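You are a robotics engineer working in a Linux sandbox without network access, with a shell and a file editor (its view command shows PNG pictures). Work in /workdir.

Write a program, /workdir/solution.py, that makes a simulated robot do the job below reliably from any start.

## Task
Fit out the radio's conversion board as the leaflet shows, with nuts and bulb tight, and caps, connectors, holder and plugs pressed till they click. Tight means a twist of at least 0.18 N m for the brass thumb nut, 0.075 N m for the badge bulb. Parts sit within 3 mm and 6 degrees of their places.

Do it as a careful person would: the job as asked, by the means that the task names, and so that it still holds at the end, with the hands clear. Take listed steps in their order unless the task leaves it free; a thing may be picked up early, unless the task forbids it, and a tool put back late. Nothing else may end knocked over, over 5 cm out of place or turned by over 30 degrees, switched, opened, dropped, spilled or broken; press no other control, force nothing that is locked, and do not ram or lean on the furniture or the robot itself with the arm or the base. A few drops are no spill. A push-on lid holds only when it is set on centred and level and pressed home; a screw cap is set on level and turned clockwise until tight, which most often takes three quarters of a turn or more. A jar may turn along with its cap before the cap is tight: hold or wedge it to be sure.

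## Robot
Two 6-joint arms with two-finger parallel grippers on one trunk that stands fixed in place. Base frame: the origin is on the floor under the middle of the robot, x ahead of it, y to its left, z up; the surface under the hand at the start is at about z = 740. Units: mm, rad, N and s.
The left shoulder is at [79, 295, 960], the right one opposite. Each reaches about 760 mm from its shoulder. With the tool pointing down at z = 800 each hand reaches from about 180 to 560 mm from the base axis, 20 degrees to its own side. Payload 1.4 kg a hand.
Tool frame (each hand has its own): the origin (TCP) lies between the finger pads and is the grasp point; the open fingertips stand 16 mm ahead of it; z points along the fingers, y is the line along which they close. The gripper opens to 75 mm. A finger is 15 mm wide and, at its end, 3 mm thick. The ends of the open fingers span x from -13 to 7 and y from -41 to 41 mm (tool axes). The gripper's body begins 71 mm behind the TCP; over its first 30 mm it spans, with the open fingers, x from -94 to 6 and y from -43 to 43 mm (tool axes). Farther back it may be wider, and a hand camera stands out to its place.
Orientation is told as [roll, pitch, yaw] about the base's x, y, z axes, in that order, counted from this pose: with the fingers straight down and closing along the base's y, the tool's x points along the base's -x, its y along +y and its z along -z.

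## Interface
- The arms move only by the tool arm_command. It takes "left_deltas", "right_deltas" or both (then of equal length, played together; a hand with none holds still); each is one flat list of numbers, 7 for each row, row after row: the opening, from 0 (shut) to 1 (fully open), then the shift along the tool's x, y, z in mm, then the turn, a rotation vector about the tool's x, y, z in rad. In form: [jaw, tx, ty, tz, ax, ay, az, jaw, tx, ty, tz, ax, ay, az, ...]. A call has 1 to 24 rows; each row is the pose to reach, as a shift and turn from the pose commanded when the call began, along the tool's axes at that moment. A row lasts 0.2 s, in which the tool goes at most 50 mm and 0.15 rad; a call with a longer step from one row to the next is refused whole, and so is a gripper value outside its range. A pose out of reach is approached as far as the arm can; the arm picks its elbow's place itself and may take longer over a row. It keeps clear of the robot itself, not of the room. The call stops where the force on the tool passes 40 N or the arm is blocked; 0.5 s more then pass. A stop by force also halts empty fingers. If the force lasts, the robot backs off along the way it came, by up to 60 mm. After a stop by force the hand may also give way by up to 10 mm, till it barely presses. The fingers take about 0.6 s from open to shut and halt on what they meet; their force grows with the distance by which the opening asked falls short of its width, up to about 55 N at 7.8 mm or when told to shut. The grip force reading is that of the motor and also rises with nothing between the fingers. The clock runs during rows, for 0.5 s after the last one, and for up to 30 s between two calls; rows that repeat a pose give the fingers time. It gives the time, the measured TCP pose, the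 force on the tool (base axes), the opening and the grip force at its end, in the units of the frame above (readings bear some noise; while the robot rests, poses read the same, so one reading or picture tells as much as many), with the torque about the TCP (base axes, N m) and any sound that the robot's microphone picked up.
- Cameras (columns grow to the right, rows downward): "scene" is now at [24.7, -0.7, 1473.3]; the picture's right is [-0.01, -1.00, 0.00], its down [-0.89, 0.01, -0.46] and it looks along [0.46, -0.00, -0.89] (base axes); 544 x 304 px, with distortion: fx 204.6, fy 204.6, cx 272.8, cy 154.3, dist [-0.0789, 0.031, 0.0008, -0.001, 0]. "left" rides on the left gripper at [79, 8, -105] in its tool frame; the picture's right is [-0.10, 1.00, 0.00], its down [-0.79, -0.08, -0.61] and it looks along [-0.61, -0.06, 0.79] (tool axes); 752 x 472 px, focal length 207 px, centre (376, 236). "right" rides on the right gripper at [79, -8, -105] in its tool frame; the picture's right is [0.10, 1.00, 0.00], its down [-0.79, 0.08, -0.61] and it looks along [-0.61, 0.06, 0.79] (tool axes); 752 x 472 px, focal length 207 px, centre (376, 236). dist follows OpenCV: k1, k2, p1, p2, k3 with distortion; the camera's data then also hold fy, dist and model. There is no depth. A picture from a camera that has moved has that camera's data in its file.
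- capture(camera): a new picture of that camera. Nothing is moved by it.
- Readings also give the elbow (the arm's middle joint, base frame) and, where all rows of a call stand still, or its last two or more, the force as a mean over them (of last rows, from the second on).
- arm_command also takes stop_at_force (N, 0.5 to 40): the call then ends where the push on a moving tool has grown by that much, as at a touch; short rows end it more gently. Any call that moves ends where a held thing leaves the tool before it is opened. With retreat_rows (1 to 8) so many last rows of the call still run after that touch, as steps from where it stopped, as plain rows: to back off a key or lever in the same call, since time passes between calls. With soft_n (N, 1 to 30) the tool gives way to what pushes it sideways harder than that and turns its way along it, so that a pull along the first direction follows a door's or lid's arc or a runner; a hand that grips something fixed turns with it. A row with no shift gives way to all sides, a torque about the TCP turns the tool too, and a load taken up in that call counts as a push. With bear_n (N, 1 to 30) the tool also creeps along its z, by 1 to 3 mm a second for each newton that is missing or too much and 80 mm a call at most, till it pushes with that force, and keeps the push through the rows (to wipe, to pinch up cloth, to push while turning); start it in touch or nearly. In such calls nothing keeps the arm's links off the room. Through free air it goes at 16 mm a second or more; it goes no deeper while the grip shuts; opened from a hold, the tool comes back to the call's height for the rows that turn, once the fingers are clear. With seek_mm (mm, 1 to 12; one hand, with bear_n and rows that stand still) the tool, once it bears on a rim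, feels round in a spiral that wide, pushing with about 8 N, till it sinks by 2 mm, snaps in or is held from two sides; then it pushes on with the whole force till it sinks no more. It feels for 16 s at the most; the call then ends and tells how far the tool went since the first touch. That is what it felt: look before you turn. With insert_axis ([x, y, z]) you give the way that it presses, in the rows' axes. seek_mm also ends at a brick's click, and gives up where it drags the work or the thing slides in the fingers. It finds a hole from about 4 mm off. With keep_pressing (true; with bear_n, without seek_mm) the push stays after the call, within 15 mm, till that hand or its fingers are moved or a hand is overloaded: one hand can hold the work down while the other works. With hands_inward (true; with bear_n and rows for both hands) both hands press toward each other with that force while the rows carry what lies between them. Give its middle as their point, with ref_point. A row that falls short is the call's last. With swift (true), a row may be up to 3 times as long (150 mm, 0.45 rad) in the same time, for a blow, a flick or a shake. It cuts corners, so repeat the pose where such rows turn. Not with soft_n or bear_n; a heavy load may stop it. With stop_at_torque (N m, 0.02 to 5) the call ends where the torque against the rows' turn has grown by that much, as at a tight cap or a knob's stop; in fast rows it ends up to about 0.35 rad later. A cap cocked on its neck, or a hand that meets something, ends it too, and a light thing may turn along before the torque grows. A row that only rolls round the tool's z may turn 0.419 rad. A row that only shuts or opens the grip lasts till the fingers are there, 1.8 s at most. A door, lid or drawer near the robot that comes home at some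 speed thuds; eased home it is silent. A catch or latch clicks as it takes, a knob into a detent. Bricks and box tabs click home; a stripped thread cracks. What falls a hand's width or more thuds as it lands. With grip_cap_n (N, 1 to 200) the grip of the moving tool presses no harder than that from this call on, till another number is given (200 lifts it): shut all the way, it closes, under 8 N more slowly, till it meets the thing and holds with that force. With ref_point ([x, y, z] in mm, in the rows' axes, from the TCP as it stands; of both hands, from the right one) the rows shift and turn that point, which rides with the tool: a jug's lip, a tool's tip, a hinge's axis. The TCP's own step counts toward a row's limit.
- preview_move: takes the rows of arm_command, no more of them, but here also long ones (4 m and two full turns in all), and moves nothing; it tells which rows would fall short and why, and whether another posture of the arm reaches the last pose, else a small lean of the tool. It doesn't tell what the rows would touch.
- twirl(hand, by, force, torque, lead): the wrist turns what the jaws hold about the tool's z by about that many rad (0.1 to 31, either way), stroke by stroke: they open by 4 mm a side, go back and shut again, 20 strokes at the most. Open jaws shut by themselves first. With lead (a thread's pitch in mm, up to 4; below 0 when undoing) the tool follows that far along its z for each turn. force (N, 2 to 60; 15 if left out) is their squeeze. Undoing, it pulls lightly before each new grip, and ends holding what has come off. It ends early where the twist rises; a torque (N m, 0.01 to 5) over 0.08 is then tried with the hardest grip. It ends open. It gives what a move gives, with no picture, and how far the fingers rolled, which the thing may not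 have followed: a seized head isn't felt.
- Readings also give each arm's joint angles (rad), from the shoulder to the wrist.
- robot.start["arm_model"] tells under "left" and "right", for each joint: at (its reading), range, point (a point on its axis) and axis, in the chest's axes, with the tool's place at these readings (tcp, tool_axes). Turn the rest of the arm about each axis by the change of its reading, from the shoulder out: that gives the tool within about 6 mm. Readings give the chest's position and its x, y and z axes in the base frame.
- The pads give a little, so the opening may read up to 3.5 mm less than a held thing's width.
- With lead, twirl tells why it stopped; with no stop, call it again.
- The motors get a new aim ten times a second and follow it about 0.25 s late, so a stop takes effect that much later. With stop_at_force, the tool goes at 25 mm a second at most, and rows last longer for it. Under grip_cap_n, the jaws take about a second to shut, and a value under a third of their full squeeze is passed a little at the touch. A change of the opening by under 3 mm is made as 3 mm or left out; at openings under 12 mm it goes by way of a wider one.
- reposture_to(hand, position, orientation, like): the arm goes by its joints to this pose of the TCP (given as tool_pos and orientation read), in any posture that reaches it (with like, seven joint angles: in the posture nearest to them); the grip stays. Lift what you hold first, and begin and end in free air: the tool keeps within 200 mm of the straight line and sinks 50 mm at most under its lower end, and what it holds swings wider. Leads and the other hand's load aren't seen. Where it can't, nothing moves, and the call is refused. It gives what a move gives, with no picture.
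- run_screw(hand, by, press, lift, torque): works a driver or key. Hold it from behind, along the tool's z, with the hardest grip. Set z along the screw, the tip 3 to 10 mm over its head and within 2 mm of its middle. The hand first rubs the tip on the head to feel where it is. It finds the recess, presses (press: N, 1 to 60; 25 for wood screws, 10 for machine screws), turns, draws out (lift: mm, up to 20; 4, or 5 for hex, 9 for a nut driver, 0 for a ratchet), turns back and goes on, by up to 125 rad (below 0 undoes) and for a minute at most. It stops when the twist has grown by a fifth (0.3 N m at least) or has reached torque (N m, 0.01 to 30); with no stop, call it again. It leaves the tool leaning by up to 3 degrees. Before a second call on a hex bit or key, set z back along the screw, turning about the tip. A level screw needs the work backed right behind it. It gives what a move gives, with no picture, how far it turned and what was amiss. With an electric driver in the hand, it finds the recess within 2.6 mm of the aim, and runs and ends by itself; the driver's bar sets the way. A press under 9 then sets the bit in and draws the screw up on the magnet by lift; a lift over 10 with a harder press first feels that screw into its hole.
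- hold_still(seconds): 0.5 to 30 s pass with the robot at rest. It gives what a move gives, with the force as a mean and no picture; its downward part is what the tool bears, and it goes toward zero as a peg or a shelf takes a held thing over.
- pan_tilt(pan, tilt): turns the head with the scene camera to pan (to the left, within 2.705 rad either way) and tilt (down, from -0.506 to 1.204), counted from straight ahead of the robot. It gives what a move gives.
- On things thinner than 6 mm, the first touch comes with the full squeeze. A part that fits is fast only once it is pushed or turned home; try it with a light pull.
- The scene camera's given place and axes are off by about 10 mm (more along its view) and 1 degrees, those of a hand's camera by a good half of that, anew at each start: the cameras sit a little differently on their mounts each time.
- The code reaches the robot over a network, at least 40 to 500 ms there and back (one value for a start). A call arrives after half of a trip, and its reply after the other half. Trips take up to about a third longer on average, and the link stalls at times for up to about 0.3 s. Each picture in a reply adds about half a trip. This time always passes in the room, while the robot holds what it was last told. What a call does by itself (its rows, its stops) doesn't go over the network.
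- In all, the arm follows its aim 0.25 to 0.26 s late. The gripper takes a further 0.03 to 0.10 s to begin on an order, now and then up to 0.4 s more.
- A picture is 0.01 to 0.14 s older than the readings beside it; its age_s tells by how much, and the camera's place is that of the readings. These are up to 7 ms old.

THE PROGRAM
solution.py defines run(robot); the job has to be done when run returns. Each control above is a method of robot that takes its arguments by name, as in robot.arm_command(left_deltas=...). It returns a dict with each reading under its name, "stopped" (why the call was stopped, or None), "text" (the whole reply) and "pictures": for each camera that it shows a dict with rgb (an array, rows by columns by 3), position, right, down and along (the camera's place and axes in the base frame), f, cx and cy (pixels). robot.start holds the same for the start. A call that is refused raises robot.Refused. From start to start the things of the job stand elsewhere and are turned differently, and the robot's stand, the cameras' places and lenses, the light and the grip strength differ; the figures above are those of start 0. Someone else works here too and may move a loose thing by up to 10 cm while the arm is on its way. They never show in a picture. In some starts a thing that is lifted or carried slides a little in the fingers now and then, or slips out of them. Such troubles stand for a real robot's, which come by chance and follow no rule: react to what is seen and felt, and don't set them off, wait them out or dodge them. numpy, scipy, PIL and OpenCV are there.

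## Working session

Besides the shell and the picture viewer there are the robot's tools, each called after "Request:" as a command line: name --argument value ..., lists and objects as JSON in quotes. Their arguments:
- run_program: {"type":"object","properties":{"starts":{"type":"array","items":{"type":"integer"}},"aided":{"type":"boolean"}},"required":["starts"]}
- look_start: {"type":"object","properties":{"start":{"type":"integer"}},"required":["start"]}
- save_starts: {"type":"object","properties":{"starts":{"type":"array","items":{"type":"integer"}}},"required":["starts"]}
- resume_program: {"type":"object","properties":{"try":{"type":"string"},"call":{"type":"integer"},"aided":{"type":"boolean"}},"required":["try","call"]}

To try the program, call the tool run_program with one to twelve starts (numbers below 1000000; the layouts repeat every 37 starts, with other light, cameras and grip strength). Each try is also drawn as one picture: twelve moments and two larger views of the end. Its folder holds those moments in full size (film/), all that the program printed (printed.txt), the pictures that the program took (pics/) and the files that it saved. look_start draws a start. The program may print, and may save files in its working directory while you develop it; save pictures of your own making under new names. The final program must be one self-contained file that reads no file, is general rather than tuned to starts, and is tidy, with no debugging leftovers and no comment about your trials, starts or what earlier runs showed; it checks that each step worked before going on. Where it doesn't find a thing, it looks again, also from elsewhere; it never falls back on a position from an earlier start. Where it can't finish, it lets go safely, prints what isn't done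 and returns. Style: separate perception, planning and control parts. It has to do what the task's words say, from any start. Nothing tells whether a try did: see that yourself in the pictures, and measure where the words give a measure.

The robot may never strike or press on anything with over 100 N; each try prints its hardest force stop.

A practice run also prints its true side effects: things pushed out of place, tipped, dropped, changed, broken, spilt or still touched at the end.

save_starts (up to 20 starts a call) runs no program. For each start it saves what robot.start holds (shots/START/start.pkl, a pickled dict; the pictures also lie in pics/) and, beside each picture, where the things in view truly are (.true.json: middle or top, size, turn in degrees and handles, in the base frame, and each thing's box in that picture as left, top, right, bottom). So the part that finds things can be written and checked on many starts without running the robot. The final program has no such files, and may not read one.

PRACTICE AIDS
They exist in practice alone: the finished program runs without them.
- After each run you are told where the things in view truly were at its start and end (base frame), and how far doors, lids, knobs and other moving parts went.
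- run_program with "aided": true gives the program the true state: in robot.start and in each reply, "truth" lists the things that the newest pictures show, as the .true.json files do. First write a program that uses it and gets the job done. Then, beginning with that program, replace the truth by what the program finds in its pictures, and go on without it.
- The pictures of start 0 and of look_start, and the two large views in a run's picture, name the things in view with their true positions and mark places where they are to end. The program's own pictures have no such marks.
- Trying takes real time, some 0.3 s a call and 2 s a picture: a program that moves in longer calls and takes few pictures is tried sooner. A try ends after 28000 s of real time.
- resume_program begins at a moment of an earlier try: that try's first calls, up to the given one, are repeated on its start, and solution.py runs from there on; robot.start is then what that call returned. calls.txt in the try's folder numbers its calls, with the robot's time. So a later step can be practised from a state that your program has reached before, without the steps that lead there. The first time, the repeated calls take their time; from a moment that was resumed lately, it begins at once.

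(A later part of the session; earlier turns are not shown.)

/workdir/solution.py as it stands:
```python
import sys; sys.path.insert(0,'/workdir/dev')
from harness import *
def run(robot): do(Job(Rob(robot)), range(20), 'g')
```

```bash
cd /workdir && wc -l src/*.py && ls runs | tail -15 && cat dev/go.sh && cat build.sh && cat dev/su.sh dev/lg.sh dev/ms.sh
```

```text
   130 src/a_geometry.py
   337 src/b_models.py
   210 src/c_belief.py
   348 src/d_vision.py
   302 src/e_scene.py
   442 src/f_planning.py
   136 src/g_control.py
   338 src/h_skills.py
   185 src/i_job.py
  2428 total
032_start4
032_start5
032_start7
032_start8
032_start9
033_start0
033_start1
033_start10
033_start11
033_start12
033_start13
033_start17
033_start3
033_start5
033_start8
#!/bin/bash
# go.sh 'steps' [first]
cd /workdir && ./build.sh && printf "import sys; sys.path.insert(0,'/workdir/dev')\nfrom harness import *\ndef run(robot): do(Job(Rob(robot)), $1, ${2:-True})\n" > solution.py; cat solution.py | tail -1
#!/bin/bash
cd /workdir && cat src/?_*.py > dev/prog.py
#!/bin/bash
# su.sh RUN : summaries without the uneventful lines
for d in $(ls -d /workdir/runs/$1_* | sort -t t -k3 -n); do echo "== ${d##*_}: $(grep -v -E '^(find_board|explore|missing \[\]|(gather|fit [0-9]+ [a-z ]+) [0-9]+( (l|H|~|m|poke1)){0,3}$|(tighten|run_down) [0-9]+ [a-z ]+ [0-9]+ [0-9.]+$)' $d/sum.txt | sed -E 's/^fit //; s/move stopped: stopped in row [0-9]+ \([a-z]+ hand\)//g; s/the (power supply|terminal block|lever connector|cap|spacer|amplifier|plug|bulb|lamp holder|thumb nut|clamp bar) //g' | cut -c1-${2:-230} | tr '\n' ';')"; done
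#!/bin/bash
# lg.sh RUN from to : compact log between two call numbers
awk -v a=$2 -v b=$3 '/^[0-9]+ /{n=$1} n>=a&&n<=b' $(ls -d /workdir/runs/$1* | awk "{print length,\$0}" | sort -n | head -1 | cut -d" " -f2)/log.txt | grep -v "^[0-9]* capture" | sed -E 's/array\(//; s/ +/ /g; s/<fit\b//; s/<set_in//; s/, +/ /g; s/ M \[[^]]*\]/ /;s/\[ /[/g' | cut -c1-${4:-150}
#!/bin/bash
# ms.sh RUN from to : legs, sightings, contacts
awk -v a=$2 -v b=$3 '/^[0-9]+ /{n=$1; if($0!~/capture/) last=$0} n>=a&&n<=b { if(/LEG|TROUBLE|SLID|RESTS|POKED|STEP/) print n,$0; if(/seen/) seen=n" "$0; if(/   at /) at=$0; if(/MISSED|let_go/&&/MISSED|open</){ l=(/MISSED/)?last:prev; sub(/.*\] F/,"F",l); sub(/stops so.*/,"",l); print (/MISSED/?"MISS":"IN"),seen,"|",at,l } } /^[0-9]+ /{if($0!~/capture|open</) prev=$0}' $(ls -d /workdir/runs/$1* | awk "{print length,\$0}" | sort -n | head -1 | cut -d" " -f2)/log.txt | sed -E 's/ +/ /g; s/\[ /[/g; s/ sd \[[^]]*\]//' | cut -c1-${4:-210}
```

```bash
cd /workdir && cat src/i_job.py
```

```text
# ======================================================================================
# The job
# ======================================================================================

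@dataclass(eq=False)
class Place:
    """Where the leaflet wants a part: on the board, or on the part in another place."""
    kind: Kind
    on: object
    at: tuple
    part: Thing = None
    turns: float = 0.0      # how far the part has been screwed in
    fast: bool = False      # clicked home or screwed tight

    @property
    def host(self):
        return self.on.part if isinstance(self.on, Place) else self.on

    @property
    def pose(self):
        return self.host.pose @ pose(p=self.at)

    @property
    def height(self):
        """How far over its seat the part should stand by now."""
        thread = self.kind.thread
        return max(self.kind.stop - self.turns * thread.pitch, 0) if thread else 0.0

    @property
    def done(self):
        return self.part is not None and (self.fast or not (self.kind.clicks or self.kind.thread))


def leaflet_steps(board):
    amp, holder = Place(AMP, board, (*AMP_AT, BOARD_TOP + 14)), Place(HOLDER, board, (*SEAT_AT, 16))
    posts = [AMP_AT + xy for xy in AMP_HOLES]
    return [*[Place(SPACER, board, (*xy, BOARD_TOP)) for xy in posts], amp,
            *[Place(CAP, board, (*xy, BOARD_TOP + 14 + PCB)) for xy in posts],
            *[Place(TERMINAL, amp, (*xy, PCB)) for xy in SOCKETS_AT],
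            Place(SUPPLY, board, (*TRAY_AT, BOARD_TOP)), Place(BAR, board, (*TRAY_AT, BOARD_TOP + 32)),
            *[Place(NUT, board, (*xy, BOARD_TOP + 44)) for xy in STUDS_AT],
            Place(PLUG, amp, (*JACK_AT, 4)),
            *[Place(LEVER, board, (*xy, BOARD_TOP)) for xy in CLIPS_AT],
            holder, Place(BULB, holder, (0, 0, 27))]


class Job:
    """Works through the leaflet."""
    TRIES = 8

    def __init__(self, robot):
        self.fitter = Fitter(robot)
        self.scene, self.planner = self.fitter.scene, self.fitter.planner
        self.places = leaflet_steps(self.scene.board)

    def attempt(self, action, *args):
        """Does a step; after trouble, gets the hands clear and tries it another way."""
        self.planner.setbacks.clear()
        for n in range(self.TRIES):
            try:
                return action(*args)
            except Trouble:
                self.fitter.recover()
                if n == self.TRIES - 1:
                    raise

    def choose(self, place):
        """A loose part for the place; it is looked for if none is known."""
        kind, scene = place.kind, self.scene
        if not scene.loose(kind):
            lost = [t.middle for t in scene.parts if t.kind is kind and not t.known]
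            self.fitter.search(kind, scene.cord_end if kind is PLUG else [*lost, place.pose[:3, 3]][0])
        return min(scene.loose(kind),
                   key=lambda t: norm(t.middle - place.pose[:3, 3]) / 1000 + 2 * self.planner.blur(()))

    def plan(self, find_leg, thing, *goal):
        """A leg for the thing; if there seems to be none, its surroundings get a closer look."""
        try:
            return find_leg(thing, *goal)
        except Trouble:
            self.scene.survey(self.fitter.observe(thing.middle, 100 + thing.kind.radius))
            raise

    def gather(self):
        """Fetches forward the far parts behind the board, before its fittings bar the way."""
        board = self.scene.board.pose[:3, 3]
        for thing in [t for t in self.scene.parts if t.loose and t.kind not in (SPACER, AMP, SUPPLY, STAND)]:
            far = min(norm((thing.middle - shoulder(side))[:2]) for side in (1, -1)) > 560
            if thing.loose and far and thing.middle[0] > board[0] + 60 and abs(thing.middle[1] - board[1]) < 170:
                self.fitter.lay(self.fitter.pick(thing, self.plan(self.planner.haul, thing)))

    def clear_cord(self, place):
        """Lifts the plug over the studs on to the mat if the cord has come to lie along the supply."""
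        plug = self.choose(place)
        if (plug.middle - self.scene.cord_end) @ self.scene.board.pose[:3, 0] > 0:
            hand = self.fitter.pick(plug, self.plan(self.planner.haul, plug))
            hand.rise(100)
            self.fitter.lay(hand)

    def fetch(self, place):
        """Gives a hand that holds a part as the place needs it."""
        thing = self.choose(place)
        for _ in range(6):
            if thing.kind in (CAP, TERMINAL):
                self.fitter.inspect(thing)
            leg = self.plan(self.planner.next_leg, thing, place.pose)
            hand = self.fitter.pick(thing, leg)
            if leg.lean is not None:
                return hand
            self.fitter.lay(hand, leg.end)
            if not thing.loose:
                thing = self.choose(place)
        raise Trouble(f"the {place.kind.name} cannot be turned the right way")

    def confirm(self, place):
        """Checks by sight that the part stands in its place."""
        thing, kind, scene = place.part, place.kind, self.scene
        for view in self.fitter.views_of(thing):
            scene.track_board(view)
            seat = shifted(aligned(kind, place.pose, thing.pose), place.height * UP)
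            thing.put(seat, [1, 1, 2, DEG, DEG, DEG], place.host)
            seen = scene.track(view, thing, share=0.4)
            if seen and abs(thing.middle - apply(seat, kind.middle)).max() < 2.8 or place.fast:
                return
        place.part, place.turns = None, 0.0
        thing.forget()
        raise Trouble(f"the {kind.name} is not in its place")

    def fit(self, place):
        if place.part is None:
            place.fast = self.fitter.set_in(self.fetch(place), place)
        self.confirm(place)
        if place.kind.clicks and not place.fast:
            place.fast = any(self.fitter.press_home(place, force) for force in (28, 36))
        if place.kind.clicks and not place.fast:
            self.confirm(place)
            place.fast = place.part.pose[2, 3] < place.pose[2, 3] + 0.9
            if not place.fast:
                place.part.hand_to(None)
                place.part = None
                raise Trouble(f"the {place.kind.name} does not click")
        if not place.kind.thread:
            place.part.constrain(aligned(place.kind, place.pose, place.part.pose),
                                 [0.7, 0.7, 0.1, 0.1 * DEG, 0.1 * DEG, DEG], against=place.host)

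    def run_down(self, place):
        """Screws a nut down to just over the bar, which would tip if it were clamped at one end."""
        self.fitter.screw(place, (place.height - 1.3) / place.kind.thread.pitch)

    def tighten(self, place):
        place.fast = self.fitter.screw(place, place.height / place.kind.thread.pitch + 3)
        if not place.fast:
            raise Trouble(f"the {place.kind.name} does not get tight")

    def steps(self):
        nuts, (plug,) = ([p for p in self.places if p.kind is kind] for kind in (NUT, PLUG))
        yield from ((step,) for step in (self.fitter.find_board, self.fitter.explore, self.gather))
        for place in self.places:
            yield self.fit, place
            if place.kind is SUPPLY:
                yield self.clear_cord, plug
            if place is nuts[0]:
                yield self.run_down, place
            elif place.kind.thread:
                yield self.tighten, place
            if place is nuts[1]:
                yield from ((self.tighten, nut) for nut in nuts)

    def run(self):
        for action, *args in self.steps():
            try:
                self.attempt(action, *args)
            except Trouble as trouble:
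                if action not in (self.gather, self.clear_cord):
                    print(f"Stopped: {trouble}.")
                    break
        for hand in self.fitter.hands.values():
            with suppress(Trouble):
                self.fitter.park(hand)
        left = [place.kind.name for place in self.places if not place.done]
        print(f"Not done: {', '.join(left)}." if left else "The board is fitted out.")


def run(robot):
    Job(robot).run()
```

```bash
cd /workdir && cat src/h_skills.py
```

```text
# ======================================================================================
# Control: handling parts
# ======================================================================================

class Fitter:
    """Looks, picks, lays, sets in, presses and screws with either hand."""
    PECKS = 8

    def __init__(self, robot):
        self.robot, self.scene = robot, Scene(robot.start)
        self.planner = Planner(self.scene)
        self.hands = {arm: Hand(robot, self.scene, arm) for arm in self.scene.arms.values()}
        self.finger_views = dict.fromkeys(self.hands, 0)

    # ---- travelling and looking

    def park(self, hand):
        if not hand.parked:
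            hand.jaw = 1.0
            hand.follow(self.planner.path(hand.arm, hand.parking, hand.balls))
            hand.parked = True

    def travel(self, hand, target):
        for other in self.hands.values():
            if other is not hand:
                self.park(other)
        if hand.held and hand.held.kind is SUPPLY and (way := self.planner.lead_in(hand.arm, target, hand.balls, hand.held)):
            hand.follow(way, 0.5)
        hand.follow(self.planner.path(hand.arm, target, hand.balls))

    def come_over(self, hand, target):
        """Goes to target(), a pose on the board, after a look from above the board's fittings."""
        for _ in range(3):
            meant = target()
            self.travel(hand, self.planner.raised(hand.arm, meant, hand.balls, TABLE + STUD_TOP + 10))
            view = hand.look()
            seen = self.scene.track_board(view)
            if hand.held:
                self.scene.track_held(view, hand.held)
            if seen is False:
                raise Trouble("the board is not where it was")
            if norm(target()[:3, 3] - meant[:3, 3]) < 8:
                return hand.glide(target(), 0.4)
        raise Trouble("the board does not keep still")

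    def observe(self, point, distance, arm=None, sight=-UP):
        arm, tool = self.planner.viewpoint(point, distance, arm, sight)
        hand = self.hands[arm]
        hand.jaw = 1.0
        self.travel(hand, tool)
        view = hand.look()
        if self.finger_views[arm] < 4:
            self.finger_views[arm] += bool(self.scene.track_fingers(view))
        return view

    def views_of(self, thing):
        """Pictures of a thing: first from where a hand is, then from two sides."""
        hand = min(self.hands.values(), key=lambda h: norm(h.arm.pose[:3, 3] - thing.middle))
        yield hand.look()
        for side in (1, -1):
            yield self.observe(thing.middle, 110 + 1.5 * thing.kind.radius, sight=unit(np.array([0.3, 0.5 * side, -1])))

    def find_board(self):
        for hand in self.hands.values():
            if self.scene.board.known:
                self.park(hand)
            else:
                hand.follow([hand.arm.reach(hand.parking)[0]])
                hand.parked = True
        for pan, tilt in ((0, 1.0), (0.15, 0.85), (-0.15, 1.15)):
            self.robot.pan_tilt(pan=pan, tilt=tilt)
            if self.scene.overview(self.robot.capture(camera="scene")["pictures"]["scene"]):
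                return
        raise Trouble("the board is not to be seen")

    def regain_board(self):
        """Looks for the board from above after it was missed, in the end with the head camera."""
        for side in (1, -1):
            sight = unit(np.array([0.35, 0.5 * side, -1]))
            if self.scene.track_board(self.observe(self.scene.board.middle, 290, sight=sight)):
                return
        self.find_board()

    def _outlooks(self, arm):
        return self.scene.board.pose[:3, 3] + np.array(
            [(-130, 100, 0), (-90, 280, 0), (80, 280, 0), (-60, 400, 0)]) * (1, arm.side, 1)

    def explore(self):
        """Looks over the board and the whole mat with both hands."""
        scene = self.scene
        for arm in self.hands:
            for attempt in range(5):
                sight = unit(np.array([0.35, 0.5 * arm.side * (-1) ** attempt, -1]))
                if scene.track_board(self.observe(scene.board.middle, 270, arm, sight)) and attempt:
                    break
            for point in self._outlooks(arm):
                scene.survey(self.observe(point, 270, arm))

    def search(self, kind, near):
        """Looks from `near` outward till a loose thing of the kind is found."""
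        around = near * (1, 1, 0) + TABLE * UP + np.array([(0, 0, 0), (-70, 0, 0), (40, 70, 0), (40, -70, 0)])
        farther = np.vstack([*map(self._outlooks, self.hands), self.scene.board.pose[:3, 3]])
        for point in [*around, *sorted(farther, key=lambda p: norm(p - near))]:
            with suppress(Trouble):
                self.scene.survey(self.observe(point, 180 if norm(point - near) < 100 else 250))
            if self.scene.loose(kind):
                return
        raise Trouble(f"no {kind.name} is to be found")

    def inspect(self, thing):
        """Takes a close look from above, to be sure which way round a small part lies."""
        for distance in (100, 85):
            if thing.known and thing.grain > 0.62:
                self.scene.survey(self.observe(thing.middle, distance), 1.0)
        if not thing.known:
            raise Trouble(f"the {thing.kind.name} is not where it was")

    # ---- taking and leaving

    def pick(self, thing, leg):
        scene, hand, kind = self.scene, self.hands[leg.arm], thing.kind

        def grasp():
            return aligned(kind, squared(thing), leg.start) @ leg.grasp

        hand.jaw = min(leg.gap / FULL_GAP, 1.0)
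        self.travel(hand, shifted(grasp(), 30 * UP))
        view = hand.look()
        scene.track_around(view, thing)
        if not (scene.track(view, thing, 0.5, 0.6, 12) or scene.track(view, thing, 3)):
            thing.known = False
            scene.survey(view)
            raise Trouble(f"the {kind.name} is not where it was")
        if not self.planner.can_take(hand.arm, grasp(), leg.gap, thing):
            raise Trouble(f"the {kind.name} cannot be taken as planned")
        hand.glide(shifted(grasp(), 16 * UP))
        hand.glide(shifted(grasp(), 0.5 * UP), 0.25)
        view = hand.look()
        scene.track_around(view, thing)
        scene.track(view, thing, 0.2)
        hand.settle(grasp(), tolerance=1.4)
        if hand.bears:
            raise Trouble(f"the fingers do not get down round the {kind.name}")
        hand.close(kind.squeeze)
        leg.start = aligned(kind, squared(thing), leg.start)
        scene.mat |= scene.footprint(thing, 10)
        self._take_hold(hand, thing, leg)
        for plug in scene.loose(PLUG) if kind is SUPPLY else ():
            plug.forget()
        hand.rise(25)
        if not hand.grips(leg.width):
            raise Trouble(f"the {kind.name} is not held right")
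        scene.track_held(hand.look(), thing)
        return hand

    @staticmethod
    def _take_hold(hand, thing, leg):
        """Follows how the closing fingers have turned and centred a part."""
        tool, pinched = hand.arm.pose, leg.width is None
        if pinched:
            turned = in_line(thing.kind, leg.start, leg.start @ leg.grasp, hand.arm.gap)
            thing.local = turned @ inv(leg.start) @ thing.pose
            leg.grasp, leg.width = inv(turned) @ leg.start @ leg.grasp, hand.arm.gap + 1
        thing.hand_to(hand.arm)
        hand.held, hand.leg = thing, leg
        thing.loosen([0.4, 3, 0.4, 5 * DEG, 1 * DEG, 5 * DEG], tool[:3, :3])
        thing.constrain(tool @ inv(leg.grasp), [99, 0.1, 99, 0.4 * DEG, 99, 0.4 * DEG], tool[:3, :3], hand.arm)
        if pinched:
            thing.loosen([3, 3, 2, 4 * DEG, 4 * DEG, 10 * DEG])

    @staticmethod
    def let_go(hand, host=None):
        hand.held.hand_to(host)
        hand.held = None
        hand.open(hand.arm.gap + RELEASE_PLAY + 1.5)
        hand.withdraw()

    def lay(self, hand, where=None):
        """Sets the held part down at a pose on the mat, and sees how it comes to rest."""
        scene, thing = self.scene, hand.held
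        if where is None:
            where = self.planner.resting_place(thing, hand.leg)

        def tool(height):
            level = where @ hand.leg.grasp
            part = level @ thing.local
            M = shifted(level, apply(where, thing.kind.middle) - apply(part, thing.kind.middle))
            under = min(apply(M @ thing.local, thing.kind.corners)[:, 2].min(), lowest(M, gripper_balls(hand.arm.gap)))
            return shifted(M, (height + scene.floor_under(M[:3, 3]) - under) * UP)

        self.travel(hand, tool(20))
        view = hand.look()
        scene.track_board(view)
        if not hand.grips(hand.arm.gap):
            raise Trouble(f"the {thing.kind.name} has slipped")
        scene.track_held(view, thing)
        hand.glide(tool(4), 0.25)
        hand.glide(tool(0.3), 0.1)
        self.let_go(hand)
        thing.put(settled(thing.kind, thing.pose, scene.floor_under(thing.middle)),
                  [3, 3, 0.2, 0.6 * DEG, 0.6 * DEG, 6 * DEG])
        view = hand.look()
        if not scene.track(view, thing):
            thing.known = False
            scene.survey(view)

    def recover(self):
        """Gets both hands empty and clear, whatever went wrong."""
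        self.planner.setbacks.append(max(self.hands.values(), key=lambda hand: not hand.parked).arm.pose)
        for hand in self.hands.values():
            if hand.held and hand.arm.gap > 4:
                with suppress(Trouble):
                    hand.rise(hand.held.kind.entry + 8, 0.2)
                    self.lay(hand)
            if hand.held:
                hand.held.forget()
                hand.held = None
            if not hand.parked:
                with suppress(Trouble):
                    hand.open(max(hand.arm.gap + RELEASE_PLAY, 20))
                    hand.glide(self.planner.raised(hand.arm, hand.arm.pose, hand.balls, TABLE + 50), 0.3)
        if self.scene.board_missed:
            with suppress(Trouble):
                self.regain_board()

    # ---- fitting

    def set_in(self, hand, place):
        """Lowers the held part into its place and lets go; tells whether it clicked. Where it
        lands on the rim, it is lifted and tried again where the opening most likely is."""
        thing, kind = hand.held, place.kind

        def goal():
            return aligned(kind, place.pose, hand.leg.end) @ hand.leg.lean

        def tool(height, aside=(0, 0)):
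            return shifted(goal(), (*aside, height)) @ inv(thing.local)

        def offset():
            return thing.pose[:3, 3] - goal()[:3, 3]

        self.come_over(hand, lambda: tool(kind.entry + 12))
        self._sight(hand, place)
        search = RimSearch(kind.capture, thing.doubt(place.host, thing.pose[:3, 3])[:2, :2])
        for _ in range(self.PECKS):
            if not self.planner.can_take(hand.arm, tool(kind.stop), hand.leg.width, thing):
                raise Trouble(f"the {kind.name} cannot be set in as it is held")
            hand.glide(tool(kind.entry + 3, search.aim), 0.15)
            self._sight(hand, place)
            hand.settle(tool(kind.entry + 3, search.aim), thing.local[:3, 3])
            clicks, tried = hand.clicks, offset()[:2]
            free_way = kind.entry - kind.stop
            hand.glide(tool(kind.entry - min(free_way + 2.5, 8), search.aim), 0.12, 0)
            if free_way < 3 or offset()[2] < kind.entry - min(5, 0.4 * kind.entry):
                if free_way > 7:
                    hand.glide(tool(kind.stop - 1.5, search.aim), 0.15, 0)
                if kind.clicks and hand.clicks == clicks:
                    hand.press(thing.local[:3, 3], offset()[2] + 4)
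                if hand.clicks == clicks:
                    self._sight(hand, place)
                inside = min(kind.entry - 2, 5) if kind.clicks else kind.stop + 0.3 * free_way + 1
                if hand.clicks > clicks or offset()[2] < inside:
                    place.part = thing
                    self.let_go(hand, place.host)
                    return hand.clicks > clicks
            search.missed(tried)
            hand.glide(tool(kind.entry + 7, search.aim), 0.2, 0)
        raise Trouble(f"the {kind.name} does not go in")

    def _sight(self, hand, place):
        """Sees where the held part and its place are."""
        scene, view = self.scene, hand.look()
        seen = scene.track_board(view)
        for thing in scene.things:
            if thing.parent is scene.board and (thing.kind is AMP or thing is place.host):
                seen = scene.track(view, thing, 0.15, 0.45, 16) or scene.track(view, thing, 1) or seen
        if seen is False:
            raise Trouble("the board is not where it was")
        if not hand.grips(hand.leg.width):
            raise Trouble(f"the {place.kind.name} has slipped")
        scene.track_held(view, hand.held)

    def press_home(self, place, force):
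        """Presses a part that stands in its place with the shut fingertips; True on a click."""
        thing = place.part
        arm, poke, point = self.planner.poke(thing, place.pose)
        hand = self.hands[arm]

        def tool(height):
            return shifted(place.pose @ poke, (thing.pose[2, 3] - place.pose[2, 3] + height) * UP)

        self.travel(hand, tool(30))
        hand.close(20)
        self.come_over(hand, lambda: tool(12))
        self.scene.track(hand.look(), thing)
        hand.settle(tool(4), point)
        clicks = hand.clicks
        hand.glide(tool(-2), 0.1, 0)
        clicked = hand.clicks > clicks or hand.press(point, place.kind.stop + 5, force)
        hand.rise(25)
        return clicked

    def screw(self, place, turns):
        """Turns a part clockwise, stroke by stroke; True if it is tight within so many turns."""
        scene, thing, thread = self.scene, place.part, place.kind.thread
        arm, stroke, width = self.planner.stroke(thing, place.pose)
        hand, sweep = self.hands[arm], (len(stroke) - 1) * STROKE_STEP / (2 * np.pi)

        def tools(height=0.0):
            return shifted(place.pose @ stroke, (place.height + height) * UP)

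        hand.jaw = (width + STROKE_PLAY) / FULL_GAP
        self.come_over(hand, lambda: tools(20)[0])
        goal, firmness, frictions = place.turns + turns, 0, []
        for n in count():
            if n % 4 == 0:
                scene.track_board(hand.look())
                hand.glide(tools(3 if n else 8)[0], 0.2)
                hand.settle(tools()[0], tolerance=1.4)
            hand.close(thread.squeeze)
            if not hand.grips(width):
                raise Trouble(f"the {thing.kind.name} is not between the fingers")
            push = thread.push * (place.height < thread.pitch)
            stopped = hand.trace(tools(-0.7)[1:], 0.4 if firmness else 1.0, push=push, stop_at_torque=thread.limit)
            reached = int(norm(tools()[:, :3, :3] - arm.pose[:3, :3], axis=(1, 2)).argmin())
            place.turns += sweep * reached / (len(stroke) - 1)
            hard = stopped and reached <= 2 or n > 0 and hand.moment[2] - np.mean(frictions) > thread.tight
            firmness = firmness + 1 + hard if stopped or hard else 0
            if push:
                hand.trace(tools()[reached:reached + 1], 0.5)
            hand.open(width + STROKE_PLAY)
            if firmness >= 3 or place.turns >= goal and not firmness:
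                hand.rise(25)
                return firmness >= 3
            hand.trace(tools()[reached::-1], 1.1)
            frictions.append(np.clip(-hand.moment[2], 0, 0.1))
```

```bash
cd /workdir && cat src/f_planning.py
```

```text
# ======================================================================================
# Planning
# ======================================================================================

class Trouble(Exception):
    """A step did not go as planned; it may be tried again."""


YAWS, TILTS = np.arange(24) * 15 * DEG, np.arange(-60, 71, 5) * DEG
PICK_PLAY, RELEASE_PLAY, STROKE_PLAY = 14.0, 7.0, 10.0  # how much wider than the part the fingers open
STROKE_STEP = 7.5 * DEG
BEST_TILT = -8 * DEG    # the camera sees little of a place when it is tilted down toward the bench


@dataclass
class Grasps:
    """All ways to hold a kind: the tool's pose in the part's frame, width and cost."""
    tool: np.ndarray
    width: np.ndarray
    cost: np.ndarray


@cache
def distance_to(kind):
    """A function that looks up how far points in a kind's frame are from it."""
    step, low = max(kind.radius / 60, 0.8), kind.low - 15
    last = np.ceil((kind.high + 15 - low) / step).astype(int)
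    grid = low + step * np.moveaxis(np.indices(last + 1), 0, -1)
    field = reduce(np.minimum, (s.distance(grid) for s in kind.solids if s.bulky))

    def distance(points):
        cells = np.moveaxis((points - low) / step, -1, 0)
        inside = np.array([c.clip(0, n) for c, n in zip(cells, last)])
        return ndimage.map_coordinates(field, inside, order=1) + step * norm(cells - inside, axis=0)

    return distance


def room_round(kind, tools, balls):
    """For each tool pose in a part's frame, how far its balls stay from the part."""
    return (distance_to(kind)(apply(tools, balls[:, :3])) - balls[:, 3]).min(-1)


@cache
def grasps_of(kind):
    found = []
    for grip in kind.grips:
        balls = gripper_balls(grip.width + RELEASE_PLAY)
        for depth in np.arange(grip.depth, 14.1, 2)[:3]:
            for yaw in (np.array([0, 180]) + 90 * (grip.axis == "x")) * DEG:
                R = tool_axes(yaw, np.arange(-180, 180, 5) * DEG)
                tools = pose(R, grip.point - depth * R[:, :, 2])
                cost = 0.04 * (depth - grip.depth) + 0.005 * abs(grip.point[0])
                found += [(tool, grip.width, cost) for tool in tools[room_round(kind, tools, balls) > 1]]
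    return Grasps(*map(np.array, zip(*found)))


def in_line(kind, M, tool, gap):
    """The pose into which the fingers have turned a part that lay at M, going by their gap."""
    for grip in kind.grips:
        axis, closing = M[:3, "xy".index(grip.axis)], tool[:3, 1]
        if abs(grip.width - gap) < 4 and abs(axis[2]) < 0.5:
            turn = Rotation.align_vectors(closing * np.sign(axis @ closing), axis)[0].as_rotvec()
            return twist(np.r_[0, 0, 0, turn], apply(tool, (0, 0, 10))) @ M
    return M


def spins(kind, M):
    """The poses in which a thing is the same as at M."""
    turns = kind.turns or (len(YAWS) if abs(M[2, 2]) > 0.7 else 1)
    return M @ pose(rot("z", np.arange(turns) * 2 * np.pi / turns))


def leans_of(kind):
    """Poses, from its place, in which a part may be let go there: level or leaning on an edge."""
    angles = np.arange(-kind.lean, kind.lean + 0.01, 5 * DEG)
    edges = np.outer(-np.sign(angles.round(3)), (0, kind.high[1] - 3, 0))
    R = rot("x", angles)
    return pose(R, edges * (1 - 0.45 * abs(angles))[:, None] - (R @ edges[..., None])[..., 0])


def aligned(kind, M, like):
    """Of the poses in which a thing is the same as at M, the one next to `like`."""
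    R = M[:3, :3].T @ like[:3, :3]
    spin = np.arctan2(R[1, 0] - R[0, 1], R[0, 0] + R[1, 1])
    if kind.turns:
        spin = np.round(spin * kind.turns / (2 * np.pi)) * 2 * np.pi / kind.turns
    return M @ pose(rot("z", spin))


def tilt_of(R):
    return np.arctan2(-R[..., 2, 0], -R[..., 2, 2])


def lowest(tools, balls):
    return (tools[..., 2, :3] @ balls[:, :3].T - balls[:, 3]).min(-1) + tools[..., 2, 3]


def line(A, B, step=12.0):
    """Poses on the straight way from A to B, without A."""
    move = untwist(B @ inv(A), A[:3, 3])
    n = int(max(norm(move[:3]), 200 * norm(move[3:])) / step) + 1
    return np.array([twist(move * (i + 1) / n, A[:3, 3]) @ A for i in range(n)])


@dataclass
class Leg:
    """One pick and place; `start` and `end` are poses of the part."""
    arm: Arm
    start: np.ndarray
    grasp: np.ndarray           # the tool's pose in the part's frame
    gap: float                  # of the open fingers
    width: float = None         # of the part between them; None if that will show only then
    end: np.ndarray = None
    lean: np.ndarray = None     # if the end is the part's place: its pose there when it is let go


class RimSearch:
    """Where an opening lies from where it was seen, given the spots at which it was missed."""
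    SPOTS = np.mgrid[-6:6.1:0.5, -6:6.1:0.5].reshape(2, -1).T

    def __init__(self, capture, doubt):
        self.capture, self.aim = capture, np.zeros(2)
        self.odds = (1 + (self.SPOTS @ inv(1.5 * doubt + 0.8 * np.eye(2)) * self.SPOTS).sum(1) / 6) ** -4

    def _catches(self, at):
        return np.exp(-(norm(self.SPOTS - at, axis=-1) / self.capture) ** 3)

    def missed(self, at):
        self.odds *= 1 - 0.85 * self._catches(at)
        self.aim = self.SPOTS[(self._catches(self.SPOTS[:, None]) @ self.odds).argmax()]


class Planner:
    """Finds grasps, regrasps, viewpoints and paths in a scene."""
    FAR = 20.0                      # clearances are not told apart beyond this
    HOISTED = (0.15, 1.35, 1.4)     # shoulder, elbow and wrist with the hand raised high

    def __init__(self, scene):
        self.scene, self.arms = scene, list(scene.arms.values())
        self.dice, self.setbacks = np.random.default_rng(0), []     # tool poses at which a step failed

    def blur(self, shape):
        """Noise for costs, so that a way which has failed is not taken again and again."""
        return 0.15 * len(self.setbacks) * self.dice.random(shape)

    # ---- what the arms can do

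    def clearance(self, tools, balls, but=()):
        """For each tool pose, how far the balls that it carries stay from all things."""
        x, y, z = centres = (tools[:, :3, :3] @ balls[:, :3].T + tools[:, :3, 3:]).swapaxes(0, 1).astype("f4")
        room = np.minimum((np.maximum(x - TRUNK_FRONT, z - TRUNK_TOP) - balls[:, 3]).min(1), self.FAR)
        top = np.where(x > self.scene.leaflet.pose[0, 3] - 80, LEAFLET.high[2], 105)
        which, ball = np.nonzero(z - balls[:, 3] < TABLE + top + self.FAR)
        points, radii = centres[:, which, ball], balls[ball, 3].astype("f4")
        for thing in self.scene.things:
            if thing not in but and not thing.held:
                corners = apply(thing.pose, thing.kind.corners)
                close = np.arange(len(radii))
                for k in (1, 0, 2):
                    beyond = abs(points[k, close] - (corners[:, k].min() + corners[:, k].max()) / 2)
                    close = close[beyond - radii[close] < np.ptp(corners[:, k]) / 2 + self.FAR]
                local = apply(inv(thing.pose), points[:, close].T)
                np.minimum.at(room, which[close], distance_to(thing.kind)(local) - radii[close])
        return room

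    def costs(self, tools, gap, lift=0.0, but=(), margin=1.5, floor=TABLE + 1.0, spare=0.03):
        """How awkward each tool pose is for either arm; infinite where it cannot be taken."""
        balls = gripper_balls(gap)
        room = np.array([np.minimum(arm.reach(tools)[1], arm.reach(shifted(tools, lift * UP))[1])
                         for arm in self.arms])
        usable = (room.max(0) > spare) & (lowest(tools, balls) > floor)
        free = np.zeros(len(tools))
        free[usable] = self.clearance(tools[usable], balls, but)
        cost = 0.6 * np.exp(-np.maximum(free - margin, 0) / 2.5)
        cost = cost + 0.4 * np.exp(-np.maximum(room, -0.1) / 0.1) + 1.5 * np.exp(-np.maximum(room, 0) / 0.035)
        for M in self.setbacks:
            cost += np.exp(-(((tools - M)[:, :3] / (0.7, 0.7, 0.7, 60)) ** 2).sum((1, 2)))
        return np.where((room > spare) & usable & (free > margin), cost, np.inf)

    def can_take(self, arm, tool, width, thing):
        """Whether the arm reaches a pose with the thing, and its fingers have room there."""
        balls = gripper_balls(width)
        return (arm.reach(tool)[1] > -0.05 and lowest(tool, balls) > TABLE - 4
                and self.clearance(tool[None], balls, [thing])[0] > -3)

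    # ---- getting a part from where it lies to its place

    def _holds(self, thing, tools, extra, play, lift, tilt_cost):
        """Of tool poses by choice and grasp: for each arm and grasp the least cost and its choice."""
        grasps = grasps_of(thing.kind)
        cost = np.full((2,) + tools.shape[:2], np.inf)
        level = (abs(tools[..., 2, 1]) < 0.36) & (abs(tilt_of(tools)) < TILTS[-1])
        for width in set(grasps.width):
            some = level & (grasps.width == width)
            cost[:, some] = np.maximum(*[self.costs(tools[some], width + p, lift, [thing]) for p in (0, play)])
        steep = np.maximum(abs(tilt_of(tools)) - 35 * DEG, 0) / (15 * DEG)
        cost += tilt_cost * (((tilt_of(tools) - BEST_TILT) / (45 * DEG)) ** 2 + 2 * steep ** 2) + extra
        return cost.min(1), cost.argmin(1)

    def _room_on_mat(self, thing):
        """For each cell of the mat, how far it is from anything but the thing."""
        scene = self.scene
        bare = scene.mat | scene.footprint(thing, 10) & thing.loose
        for other in scene.things:
            if other is not thing:
                bare &= ~scene.footprint(other, 3)
        bare &= abs(scene.CELLS[..., 1] - scene.board.pose[1, 3]) < 440
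        if thing.kind is PLUG:
            cords = scene.CELLS - scene.cord_end[:2]
            bare &= (norm(cords, axis=-1) < 230) & (cords @ scene.board.pose[:2, 0] < 0)
        return ndimage.distance_transform_edt(np.pad(bare, 1))[1:-1, 1:-1] * scene.CELL

    def _room_at(self, room, xy):
        cells = (xy - self.scene.CELLS[0, 0]) / self.scene.CELL
        return ndimage.map_coordinates(room, np.moveaxis(cells, -1, 0), order=1)

    def _free_spots(self, thing, axes):
        """Spots on the bare mat, and by spot, axes and yaw the cost of laying the thing there."""
        scene, kind, room = self.scene, thing.kind, self._room_on_mat(thing)
        near = np.min([norm(scene.CELLS - shoulder(arm.side)[:2], axis=-1) for arm in self.arms], axis=0) < 660
        spots, left = [], room * near
        while left.max() > min((kind.high - kind.low)[:2]) / 2 + 14:
            spots.append(scene.CELLS[np.unravel_index(left.argmax(), left.shape)])
            left[norm(scene.CELLS - spots[-1], axis=-1) < 45] = 0
        spots = np.reshape(spots, (-1, 2))
        outlines = apply(kind.resting(rot("z", YAWS) @ axes[:, None], (0, 0)), kind.hull)[..., :2]
        gaps = self._room_at(room, spots[:, None, None, None] + outlines).min(-1)
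        return spots, np.where(gaps > 9, np.exp(-gaps / 8), np.inf)

    @staticmethod
    def _layings(kind):
        """Axes in which a part may be let go on the mat, with the rest that it then takes."""
        rests = [R for R in kind.rests if R is kind.rests[0] or R is UPRIGHT]
        layings = [(R, k, 0.0) for k, R in enumerate(rests)]
        for lean in np.arange(5 * DEG, kind.self_righting + 0.01, 5 * DEG) * (len(rests) - 1):
            layings += [(rot(grip.axis, way * lean), 1, 0.5 * (lean / kind.self_righting) ** 2)
                        for grip in kind.grips for way in (1, -1) if lean]
        return len(rests), *map(np.array, zip(*layings))

    def _stopovers(self, thing, axes):
        """Spots, and the cost of holding the part there by arm, spot, laying, yaw and grasp."""
        kind, grasps = thing.kind, grasps_of(thing.kind)
        spots, crowding = self._free_spots(thing, axes)
        tools = kind.resting(axes, (0, 0))[:, None] @ grasps.tool
        gap = grasps.width.max() + PICK_PLAY
        usable = ((abs(tools[..., 2, 1]) < 0.01) & (abs(tilt_of(tools)) < 61 * DEG)
                  & (lowest(tools, gripper_balls(gap)) > TABLE + 1))
        height = np.median(tools[usable][:, 2, 3])
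        grid = pose(tool_axes(YAWS[:, None], TILTS), np.c_[spots, np.full(len(spots), height)][:, None, None])
        table = self.costs(grid.reshape(-1, 4, 4), gap, 30, [thing], min(3 + kind.radius / 4, 10), TABLE - 6, 0.08)
        table = table.reshape((2,) + grid.shape[:3]).astype("f4") + 0.1 * TILTS.astype("f4") ** 2
        yaw = np.round(np.arctan2(-tools[..., 0, 1], tools[..., 1, 1]) / YAWS[1]).astype(int)
        tilt = abs(tilt_of(tools)[..., None] - TILTS).argmin(-1)
        cost = table[:, :, (yaw[:, None] + np.arange(len(YAWS))[:, None]) % len(YAWS), tilt[:, None]]
        return spots, cost + (np.where(usable, 0, np.inf)[:, None] + crowding[..., None]).astype("f4")

    def next_leg(self, thing, goal):
        """The first leg of the cheapest way to the goal, over regrasps on the mat if need be."""
        kind, grasps = thing.kind, grasps_of(thing.kind)
        starts, goals, leans = spins(kind, squared(thing)), spins(kind, goal), leans_of(kind)
        goals, leans = np.repeat(goals, len(leans), 0), np.tile(leans, (len(goals), 1, 1))
        pick, start = self._holds(thing, starts[:, None] @ grasps.tool, 0, PICK_PLAY, 30, 0.1)
        put, end = self._holds(thing, (goals @ leans)[:, None] @ grasps.tool, 3 * abs(leans[:, 2, 1:2]), RELEASE_PLAY,
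                               kind.entry + kind.approach, kind.tilt_cost)
        if np.isinf(put.min()):
            raise Trouble(f"the place of the {kind.name} is out of reach")
        own = 1 + grasps.cost + self.blur(pick.shape)
        onward = put
        if np.isfinite(pick.min()) and (pick + own + put).min() > put.min() + 2.2:
            rests, axes, settles, risk = self._layings(kind)
            spots, stop = self._stopovers(thing, axes)
            for _ in range(3):
                value = (stop[:, :, :rests] + (own + onward).astype("f4")[:, None, None, None]).min((0, 4))
                if not kind.turns:
                    upright = axes[:rests, 2, 2] > 0.9
                    value[:, upright] = value[:, upright].min(-1, keepdims=True)
                via = stop + (value[:, settles] + risk[:, None]).astype("f4")[..., None]
                onward = np.minimum(put, via.min((1, 2, 3), initial=np.inf))
        total = pick + own + onward
        a, g = np.unravel_index(total.argmin(), total.shape)
        if np.isinf(total[a, g]):
            return self.haul(thing)
        width = grasps.width[g]
        leg = Leg(self.arms[a], starts[start[a, g]], grasps.tool[g], width + PICK_PLAY, width, goals[end[a, g]])
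        if put[a, g] <= onward[a, g]:
            leg.lean = leans[end[a, g]]
        else:
            spot, laying, yaw = np.unravel_index(via[a, ..., g].argmin(), via.shape[1:4])
            leg.end = kind.resting(rot("z", YAWS[yaw]) @ axes[laying], spots[spot])
        return leg

    def haul(self, thing):
        """A leg that pinches a part at any angle at all, only to bring it within easy reach."""
        kind, start, tilts = thing.kind, squared(thing), np.r_[-40:40:10, 40:58:2] * DEG
        leans = start[:3, :3] @ rot("x", np.unique(np.linspace(-1, 1, 5) * kind.lean)) @ start[:3, :3].T
        R = (leans[:, None, None] @ tool_axes(np.arange(0, 360, 5)[:, None] * DEG, tilts)).reshape(-1, 3, 3)
        ideal = np.array([pose(R, apply(start, grip.point) - grip.depth * R[:, :, 2]) for grip in kind.grips])
        shallow, short = -(13 - kind.grips[0].depth) * R[:, :, 2], -min(kind.radius / 4, 12) * R[:, :, 2] * (1, 1, 0)
        tools = np.array([shifted(ideal, by) for by in (0, shallow, shallow + short)])
        some = np.max([arm.reach(tools)[1] for arm in self.arms], axis=0) > -0.03
        some[some] = room_round(kind, inv(start) @ tools[some], gripper_balls(FULL_GAP)[::12]) > 1
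        tools, ideal = tools[some], np.broadcast_to(ideal, tools.shape)[some]
        best = np.inf, None
        for gap in np.linspace(min(grip.width for grip in kind.grips) + PICK_PLAY, FULL_GAP, 5):
            balls = gripper_balls(gap)
            lifted = shifted(tools, np.outer(np.clip(TABLE + 1.2 - lowest(tools, balls), 0, 5), UP))
            room = room_round(kind, inv(start) @ lifted, balls)
            fits = lifted[room > 1]
            cost = (self.costs(fits, gap, 25, [thing], -2, spare=-0.03) + 2 * np.exp(-room[room > 1] / 3) + gap / 100
                    + 0.3 * tilt_of(fits) ** 2 + 6 * fits[:, 2, 1] ** 2 + self.blur((2, len(fits)))
                    + 0.03 * norm(fits - ideal[room > 1], axis=(1, 2))
                    + bool(kind.turns) * kind.radius / 15 * (1 - abs(fits[:, :3, 1] @ start[:3, :3]).max(1)))
            if cost.min(initial=np.inf) < best[0]:
                a, k = np.unravel_index(cost.argmin(), cost.shape)
                best = cost.min(), Leg(self.arms[a], start, inv(start) @ fits[k], gap)
        if best[1] is None:
            raise Trouble(f"the {kind.name} is out of reach")
        return best[1]

    def resting_place(self, thing, leg):
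        """Where a held part can be laid as it lay, within easy reach; at worst where it came from."""
        start, arm = leg.start, leg.arm
        spots, crowding = self._free_spots(thing, start[None, :3, :3])
        ends = thing.kind.resting(rot("z", YAWS) @ start[:3, :3], spots[:, None]).reshape(-1, 4, 4)
        cost = self.costs(ends @ leg.grasp, leg.width + PICK_PLAY, 30, [thing], 3, TABLE - 3)[self.arms.index(arm)]
        cost += np.maximum(norm(ends[:, :2, 3] - shoulder(arm.side)[:2], axis=1) - 430, 0) / 150
        cost -= 0.5 * (thing.kind is SUPPLY) * ends[:, :3, 0] @ self.scene.board.pose[:3, 0]
        cost += 2 * crowding.ravel() + norm(ends[:, :3, 3] - start[:3, 3], axis=1) / 1000 + self.blur(cost.shape)
        return start if np.isinf(cost.min(initial=np.inf)) else ends[cost.argmin()]

    # ---- working on a part that is in its place

    def stroke(self, thing, seat):
        """An arm, the tool's poses in the seat's frame for one clockwise stroke, and the width."""
        grasps = grasps_of(thing.kind)
        tilts = tilt_of(grasps.tool)
        some = np.flatnonzero((abs(tilts) < 61 * DEG) & (grasps.tool[:, 1, 1] > 0.9))
        tools = pose(rot("z", -np.arange(0, 2 * np.pi - 0.01, STROKE_STEP)))[:, None] @ grasps.tool[some]
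        width = grasps.width[0]
        cost = np.maximum(*[self.costs(seat @ tools.reshape(-1, 4, 4), width + play, 12, [thing])
                            for play in (0, STROKE_PLAY)]).reshape((2,) + tools.shape[:2])
        own = grasps.cost[some] + 0.5 * tilts[some] ** 2 + self.blur((2, 1, len(some)))
        best = np.inf, None
        for steps in (18, 15, 12, 9, 7, 5, 3, 2):
            total = sum(np.roll(cost, -k, 1) for k in range(steps + 1)) / (steps + 1) + own + 8 / steps
            a, first, g = np.unravel_index(total.argmin(), total.shape)
            if total[a, first, g] < best[0]:
                best = total[a, first, g], (self.arms[a], np.roll(tools[:, g], -first, 0)[:steps + 1], width)
        if best[1] is None:
            raise Trouble(f"no way to turn the {thing.kind.name}")
        return best[1]

    def poke(self, thing, seat):
        """An arm, the tool's pose in the seat's frame with its shut fingers on top of the part,
        and the point of the tool that touches."""
        R = tool_axes(YAWS[:, None], TILTS).reshape(-1, 3, 3)
        tips = np.array([(FINGER_FRONT, 0, FINGER[0, 0]), (FINGER[0, 1], 0, FINGER[0, 0])])
        points = np.exp(-(R[:, 2] @ tips.T)) @ tips / np.exp(-(R[:, 2] @ tips.T)).sum(1, keepdims=True)
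        tools = pose(R, thing.kind.high[2] * UP - (R @ points[..., None])[..., 0])
        cost = self.costs(seat @ tools, 0, 30, [thing]) + tilt_of(R) ** 2 + self.blur((2, len(R)))
        a, k = np.unravel_index(cost.argmin(), cost.shape)
        if np.isinf(cost[a, k]):
            raise Trouble(f"no way to press on the {thing.kind.name}")
        return self.arms[a], tools[k], points[k]

    # ---- looking and travelling

    def viewpoint(self, point, distance, arm=None, sight=-UP):
        """An arm and a tool pose from which its camera sees the point along about `sight`."""
        rays = unit(np.array([(x, 0, 1) for x in (-0.3, -0.1, 0.12)]))
        R = tool_axes(YAWS[:, None], np.arange(-20, 51, 10) * DEG).reshape(-1, 1, 3, 3)
        reaches = np.array([1, 1.15, 1.35, 1.7, 2.2])[:, None, None]
        looks = (R @ rays[..., None])[..., 0] + 0 * reaches[..., None]
        tools = pose(R, point - looks * distance * reaches[..., None] - R @ CAMERA_AT).reshape(-1, 4, 4)
        cost = self.costs(tools, FULL_GAP, margin=12, floor=TABLE + 25)
        cost += (1.5 * np.log(reaches) + 1.5 * (1 - looks @ sight) + 0.15 * (rays[:, 0] + 0.3)).ravel()
        cost += self.blur(cost.shape)
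        for row, other in zip(cost, self.arms):
            row += 0.06 * norm(other.reach(tools)[0] - other.q, axis=1) + (np.inf if arm not in (None, other) else 0)
        sights = apply(tools, CAMERA_AT) - point
        bodies = [t.body for t in self.scene.things if norm(t.middle - point) > 5]
        cost += 2.0 * (cast(point + 6 * UP, unit(sights), bodies)[0] < norm(sights, axis=1))
        a, k = np.unravel_index(cost.argmin(), cost.shape)
        if np.isinf(cost[a, k]):
            raise Trouble("there is no viewpoint")
        return self.arms[a], tools[k]

    @staticmethod
    def raised(arm, M, balls, level):
        """M lifted till all balls are over the level, and drawn into reach if need be."""
        return arm.within_reach(shifted(M, max(level - lowest(M, balls), 0) * UP))

    def path(self, arm, target, balls):
        """Readings that lead the tool up, across over everything, and down to the target."""
        here = arm.pose
        for level in TABLE + np.array([45, 75, 110, 150, 200, 260]):
            tops = [self.raised(arm, M, balls, level) for M in (here, target)]
            if arm.reach(np.array(tops))[1].min() < 0:
                continue
            q0, q1 = (arm.joints_for(top) for top in tops)
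            across = np.linspace(q0, q1, int(abs(q1 - q0).max() / 0.03) + 2)[1:]
            tools = np.array([arm.pose_at(q) for q in across])
            ends = self.clearance(np.array([here, target]), balls).min()
            if (lowest(tools, balls).min() > TABLE + 40
                    and self.clearance(tools, balls).min() > (14 if level < TABLE + 150 else min(ends, 8) - 1)):
                up, down = line(here, tops[0]), line(tops[1], target)
                return [*map(arm.joints_for, up), *across, *map(arm.joints_for, down)]
        raise Trouble("no free path")

    def lead_in(self, arm, target, balls, supply):
        """Readings that take the supply to a spot from which its cord will trail behind it to
        the target, or None where it will anyway. Across the board the cord has to hang free."""
        here, there = supply.pose, target @ supply.local
        outward = -unit(there[:3, 0] * (1, 1, 0))
        crossing = (there[:3, 3] - here[:3, 3]) @ outward > 40 and self.scene.on_board((here + there)[:3, 3] / 2)
        straight = here[:3, 0] @ there[:3, 0] > 0.65 and not self.setbacks
        if not crossing and (straight or not self.scene.on_board(there[:3, 3])):
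            return None
        heights = (250, 215, 180, 145) if crossing else (65, 80, 100)
        angles, ranks = (a.ravel() for a in np.meshgrid(np.arange(-90, 91, 15) * DEG, range(len(heights))))
        root, ways = apply(there, CORD_ROOT), rot("z", angles) @ outward
        tools = shifted(target, 160 * ways - 35 * outward + np.outer(TABLE + np.take(heights, ranks) - root[2], UP))
        cords = root + np.array([110, 140, 170])[:, None, None] * ways
        cost = np.exp(-self._room_at(self._room_on_mat(supply), cords[..., :2]) / 15).sum(0) * crossing
        cost += 0.3 * angles ** 2 + 0.35 * ranks + 2 * self.blur(cost.shape)
        cost += 9 * (arm.reach(tools)[1] < 0.01) + 9 * (self.clearance(tools, balls) < 12)
        if cost.min() > 8:
            return None
        if not crossing:
            return self.path(arm, tools[cost.argmin()], balls)
        up = [*map(arm.joints_for, line(arm.pose, self.raised(arm, arm.pose, balls, TABLE + 110)))]
        down = arm.joints_for(tools[cost.argmin()])
        return [*up, *(np.r_[q[0], self.HOISTED, q[4:]] for q in (up[-1], down)), down]


def squared(thing):
    """The pose of a thing with its small errors of lean taken out."""
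    M = settled(thing.kind, thing.pose)
    return shifted(M, thing.middle - apply(M, thing.kind.middle))
```

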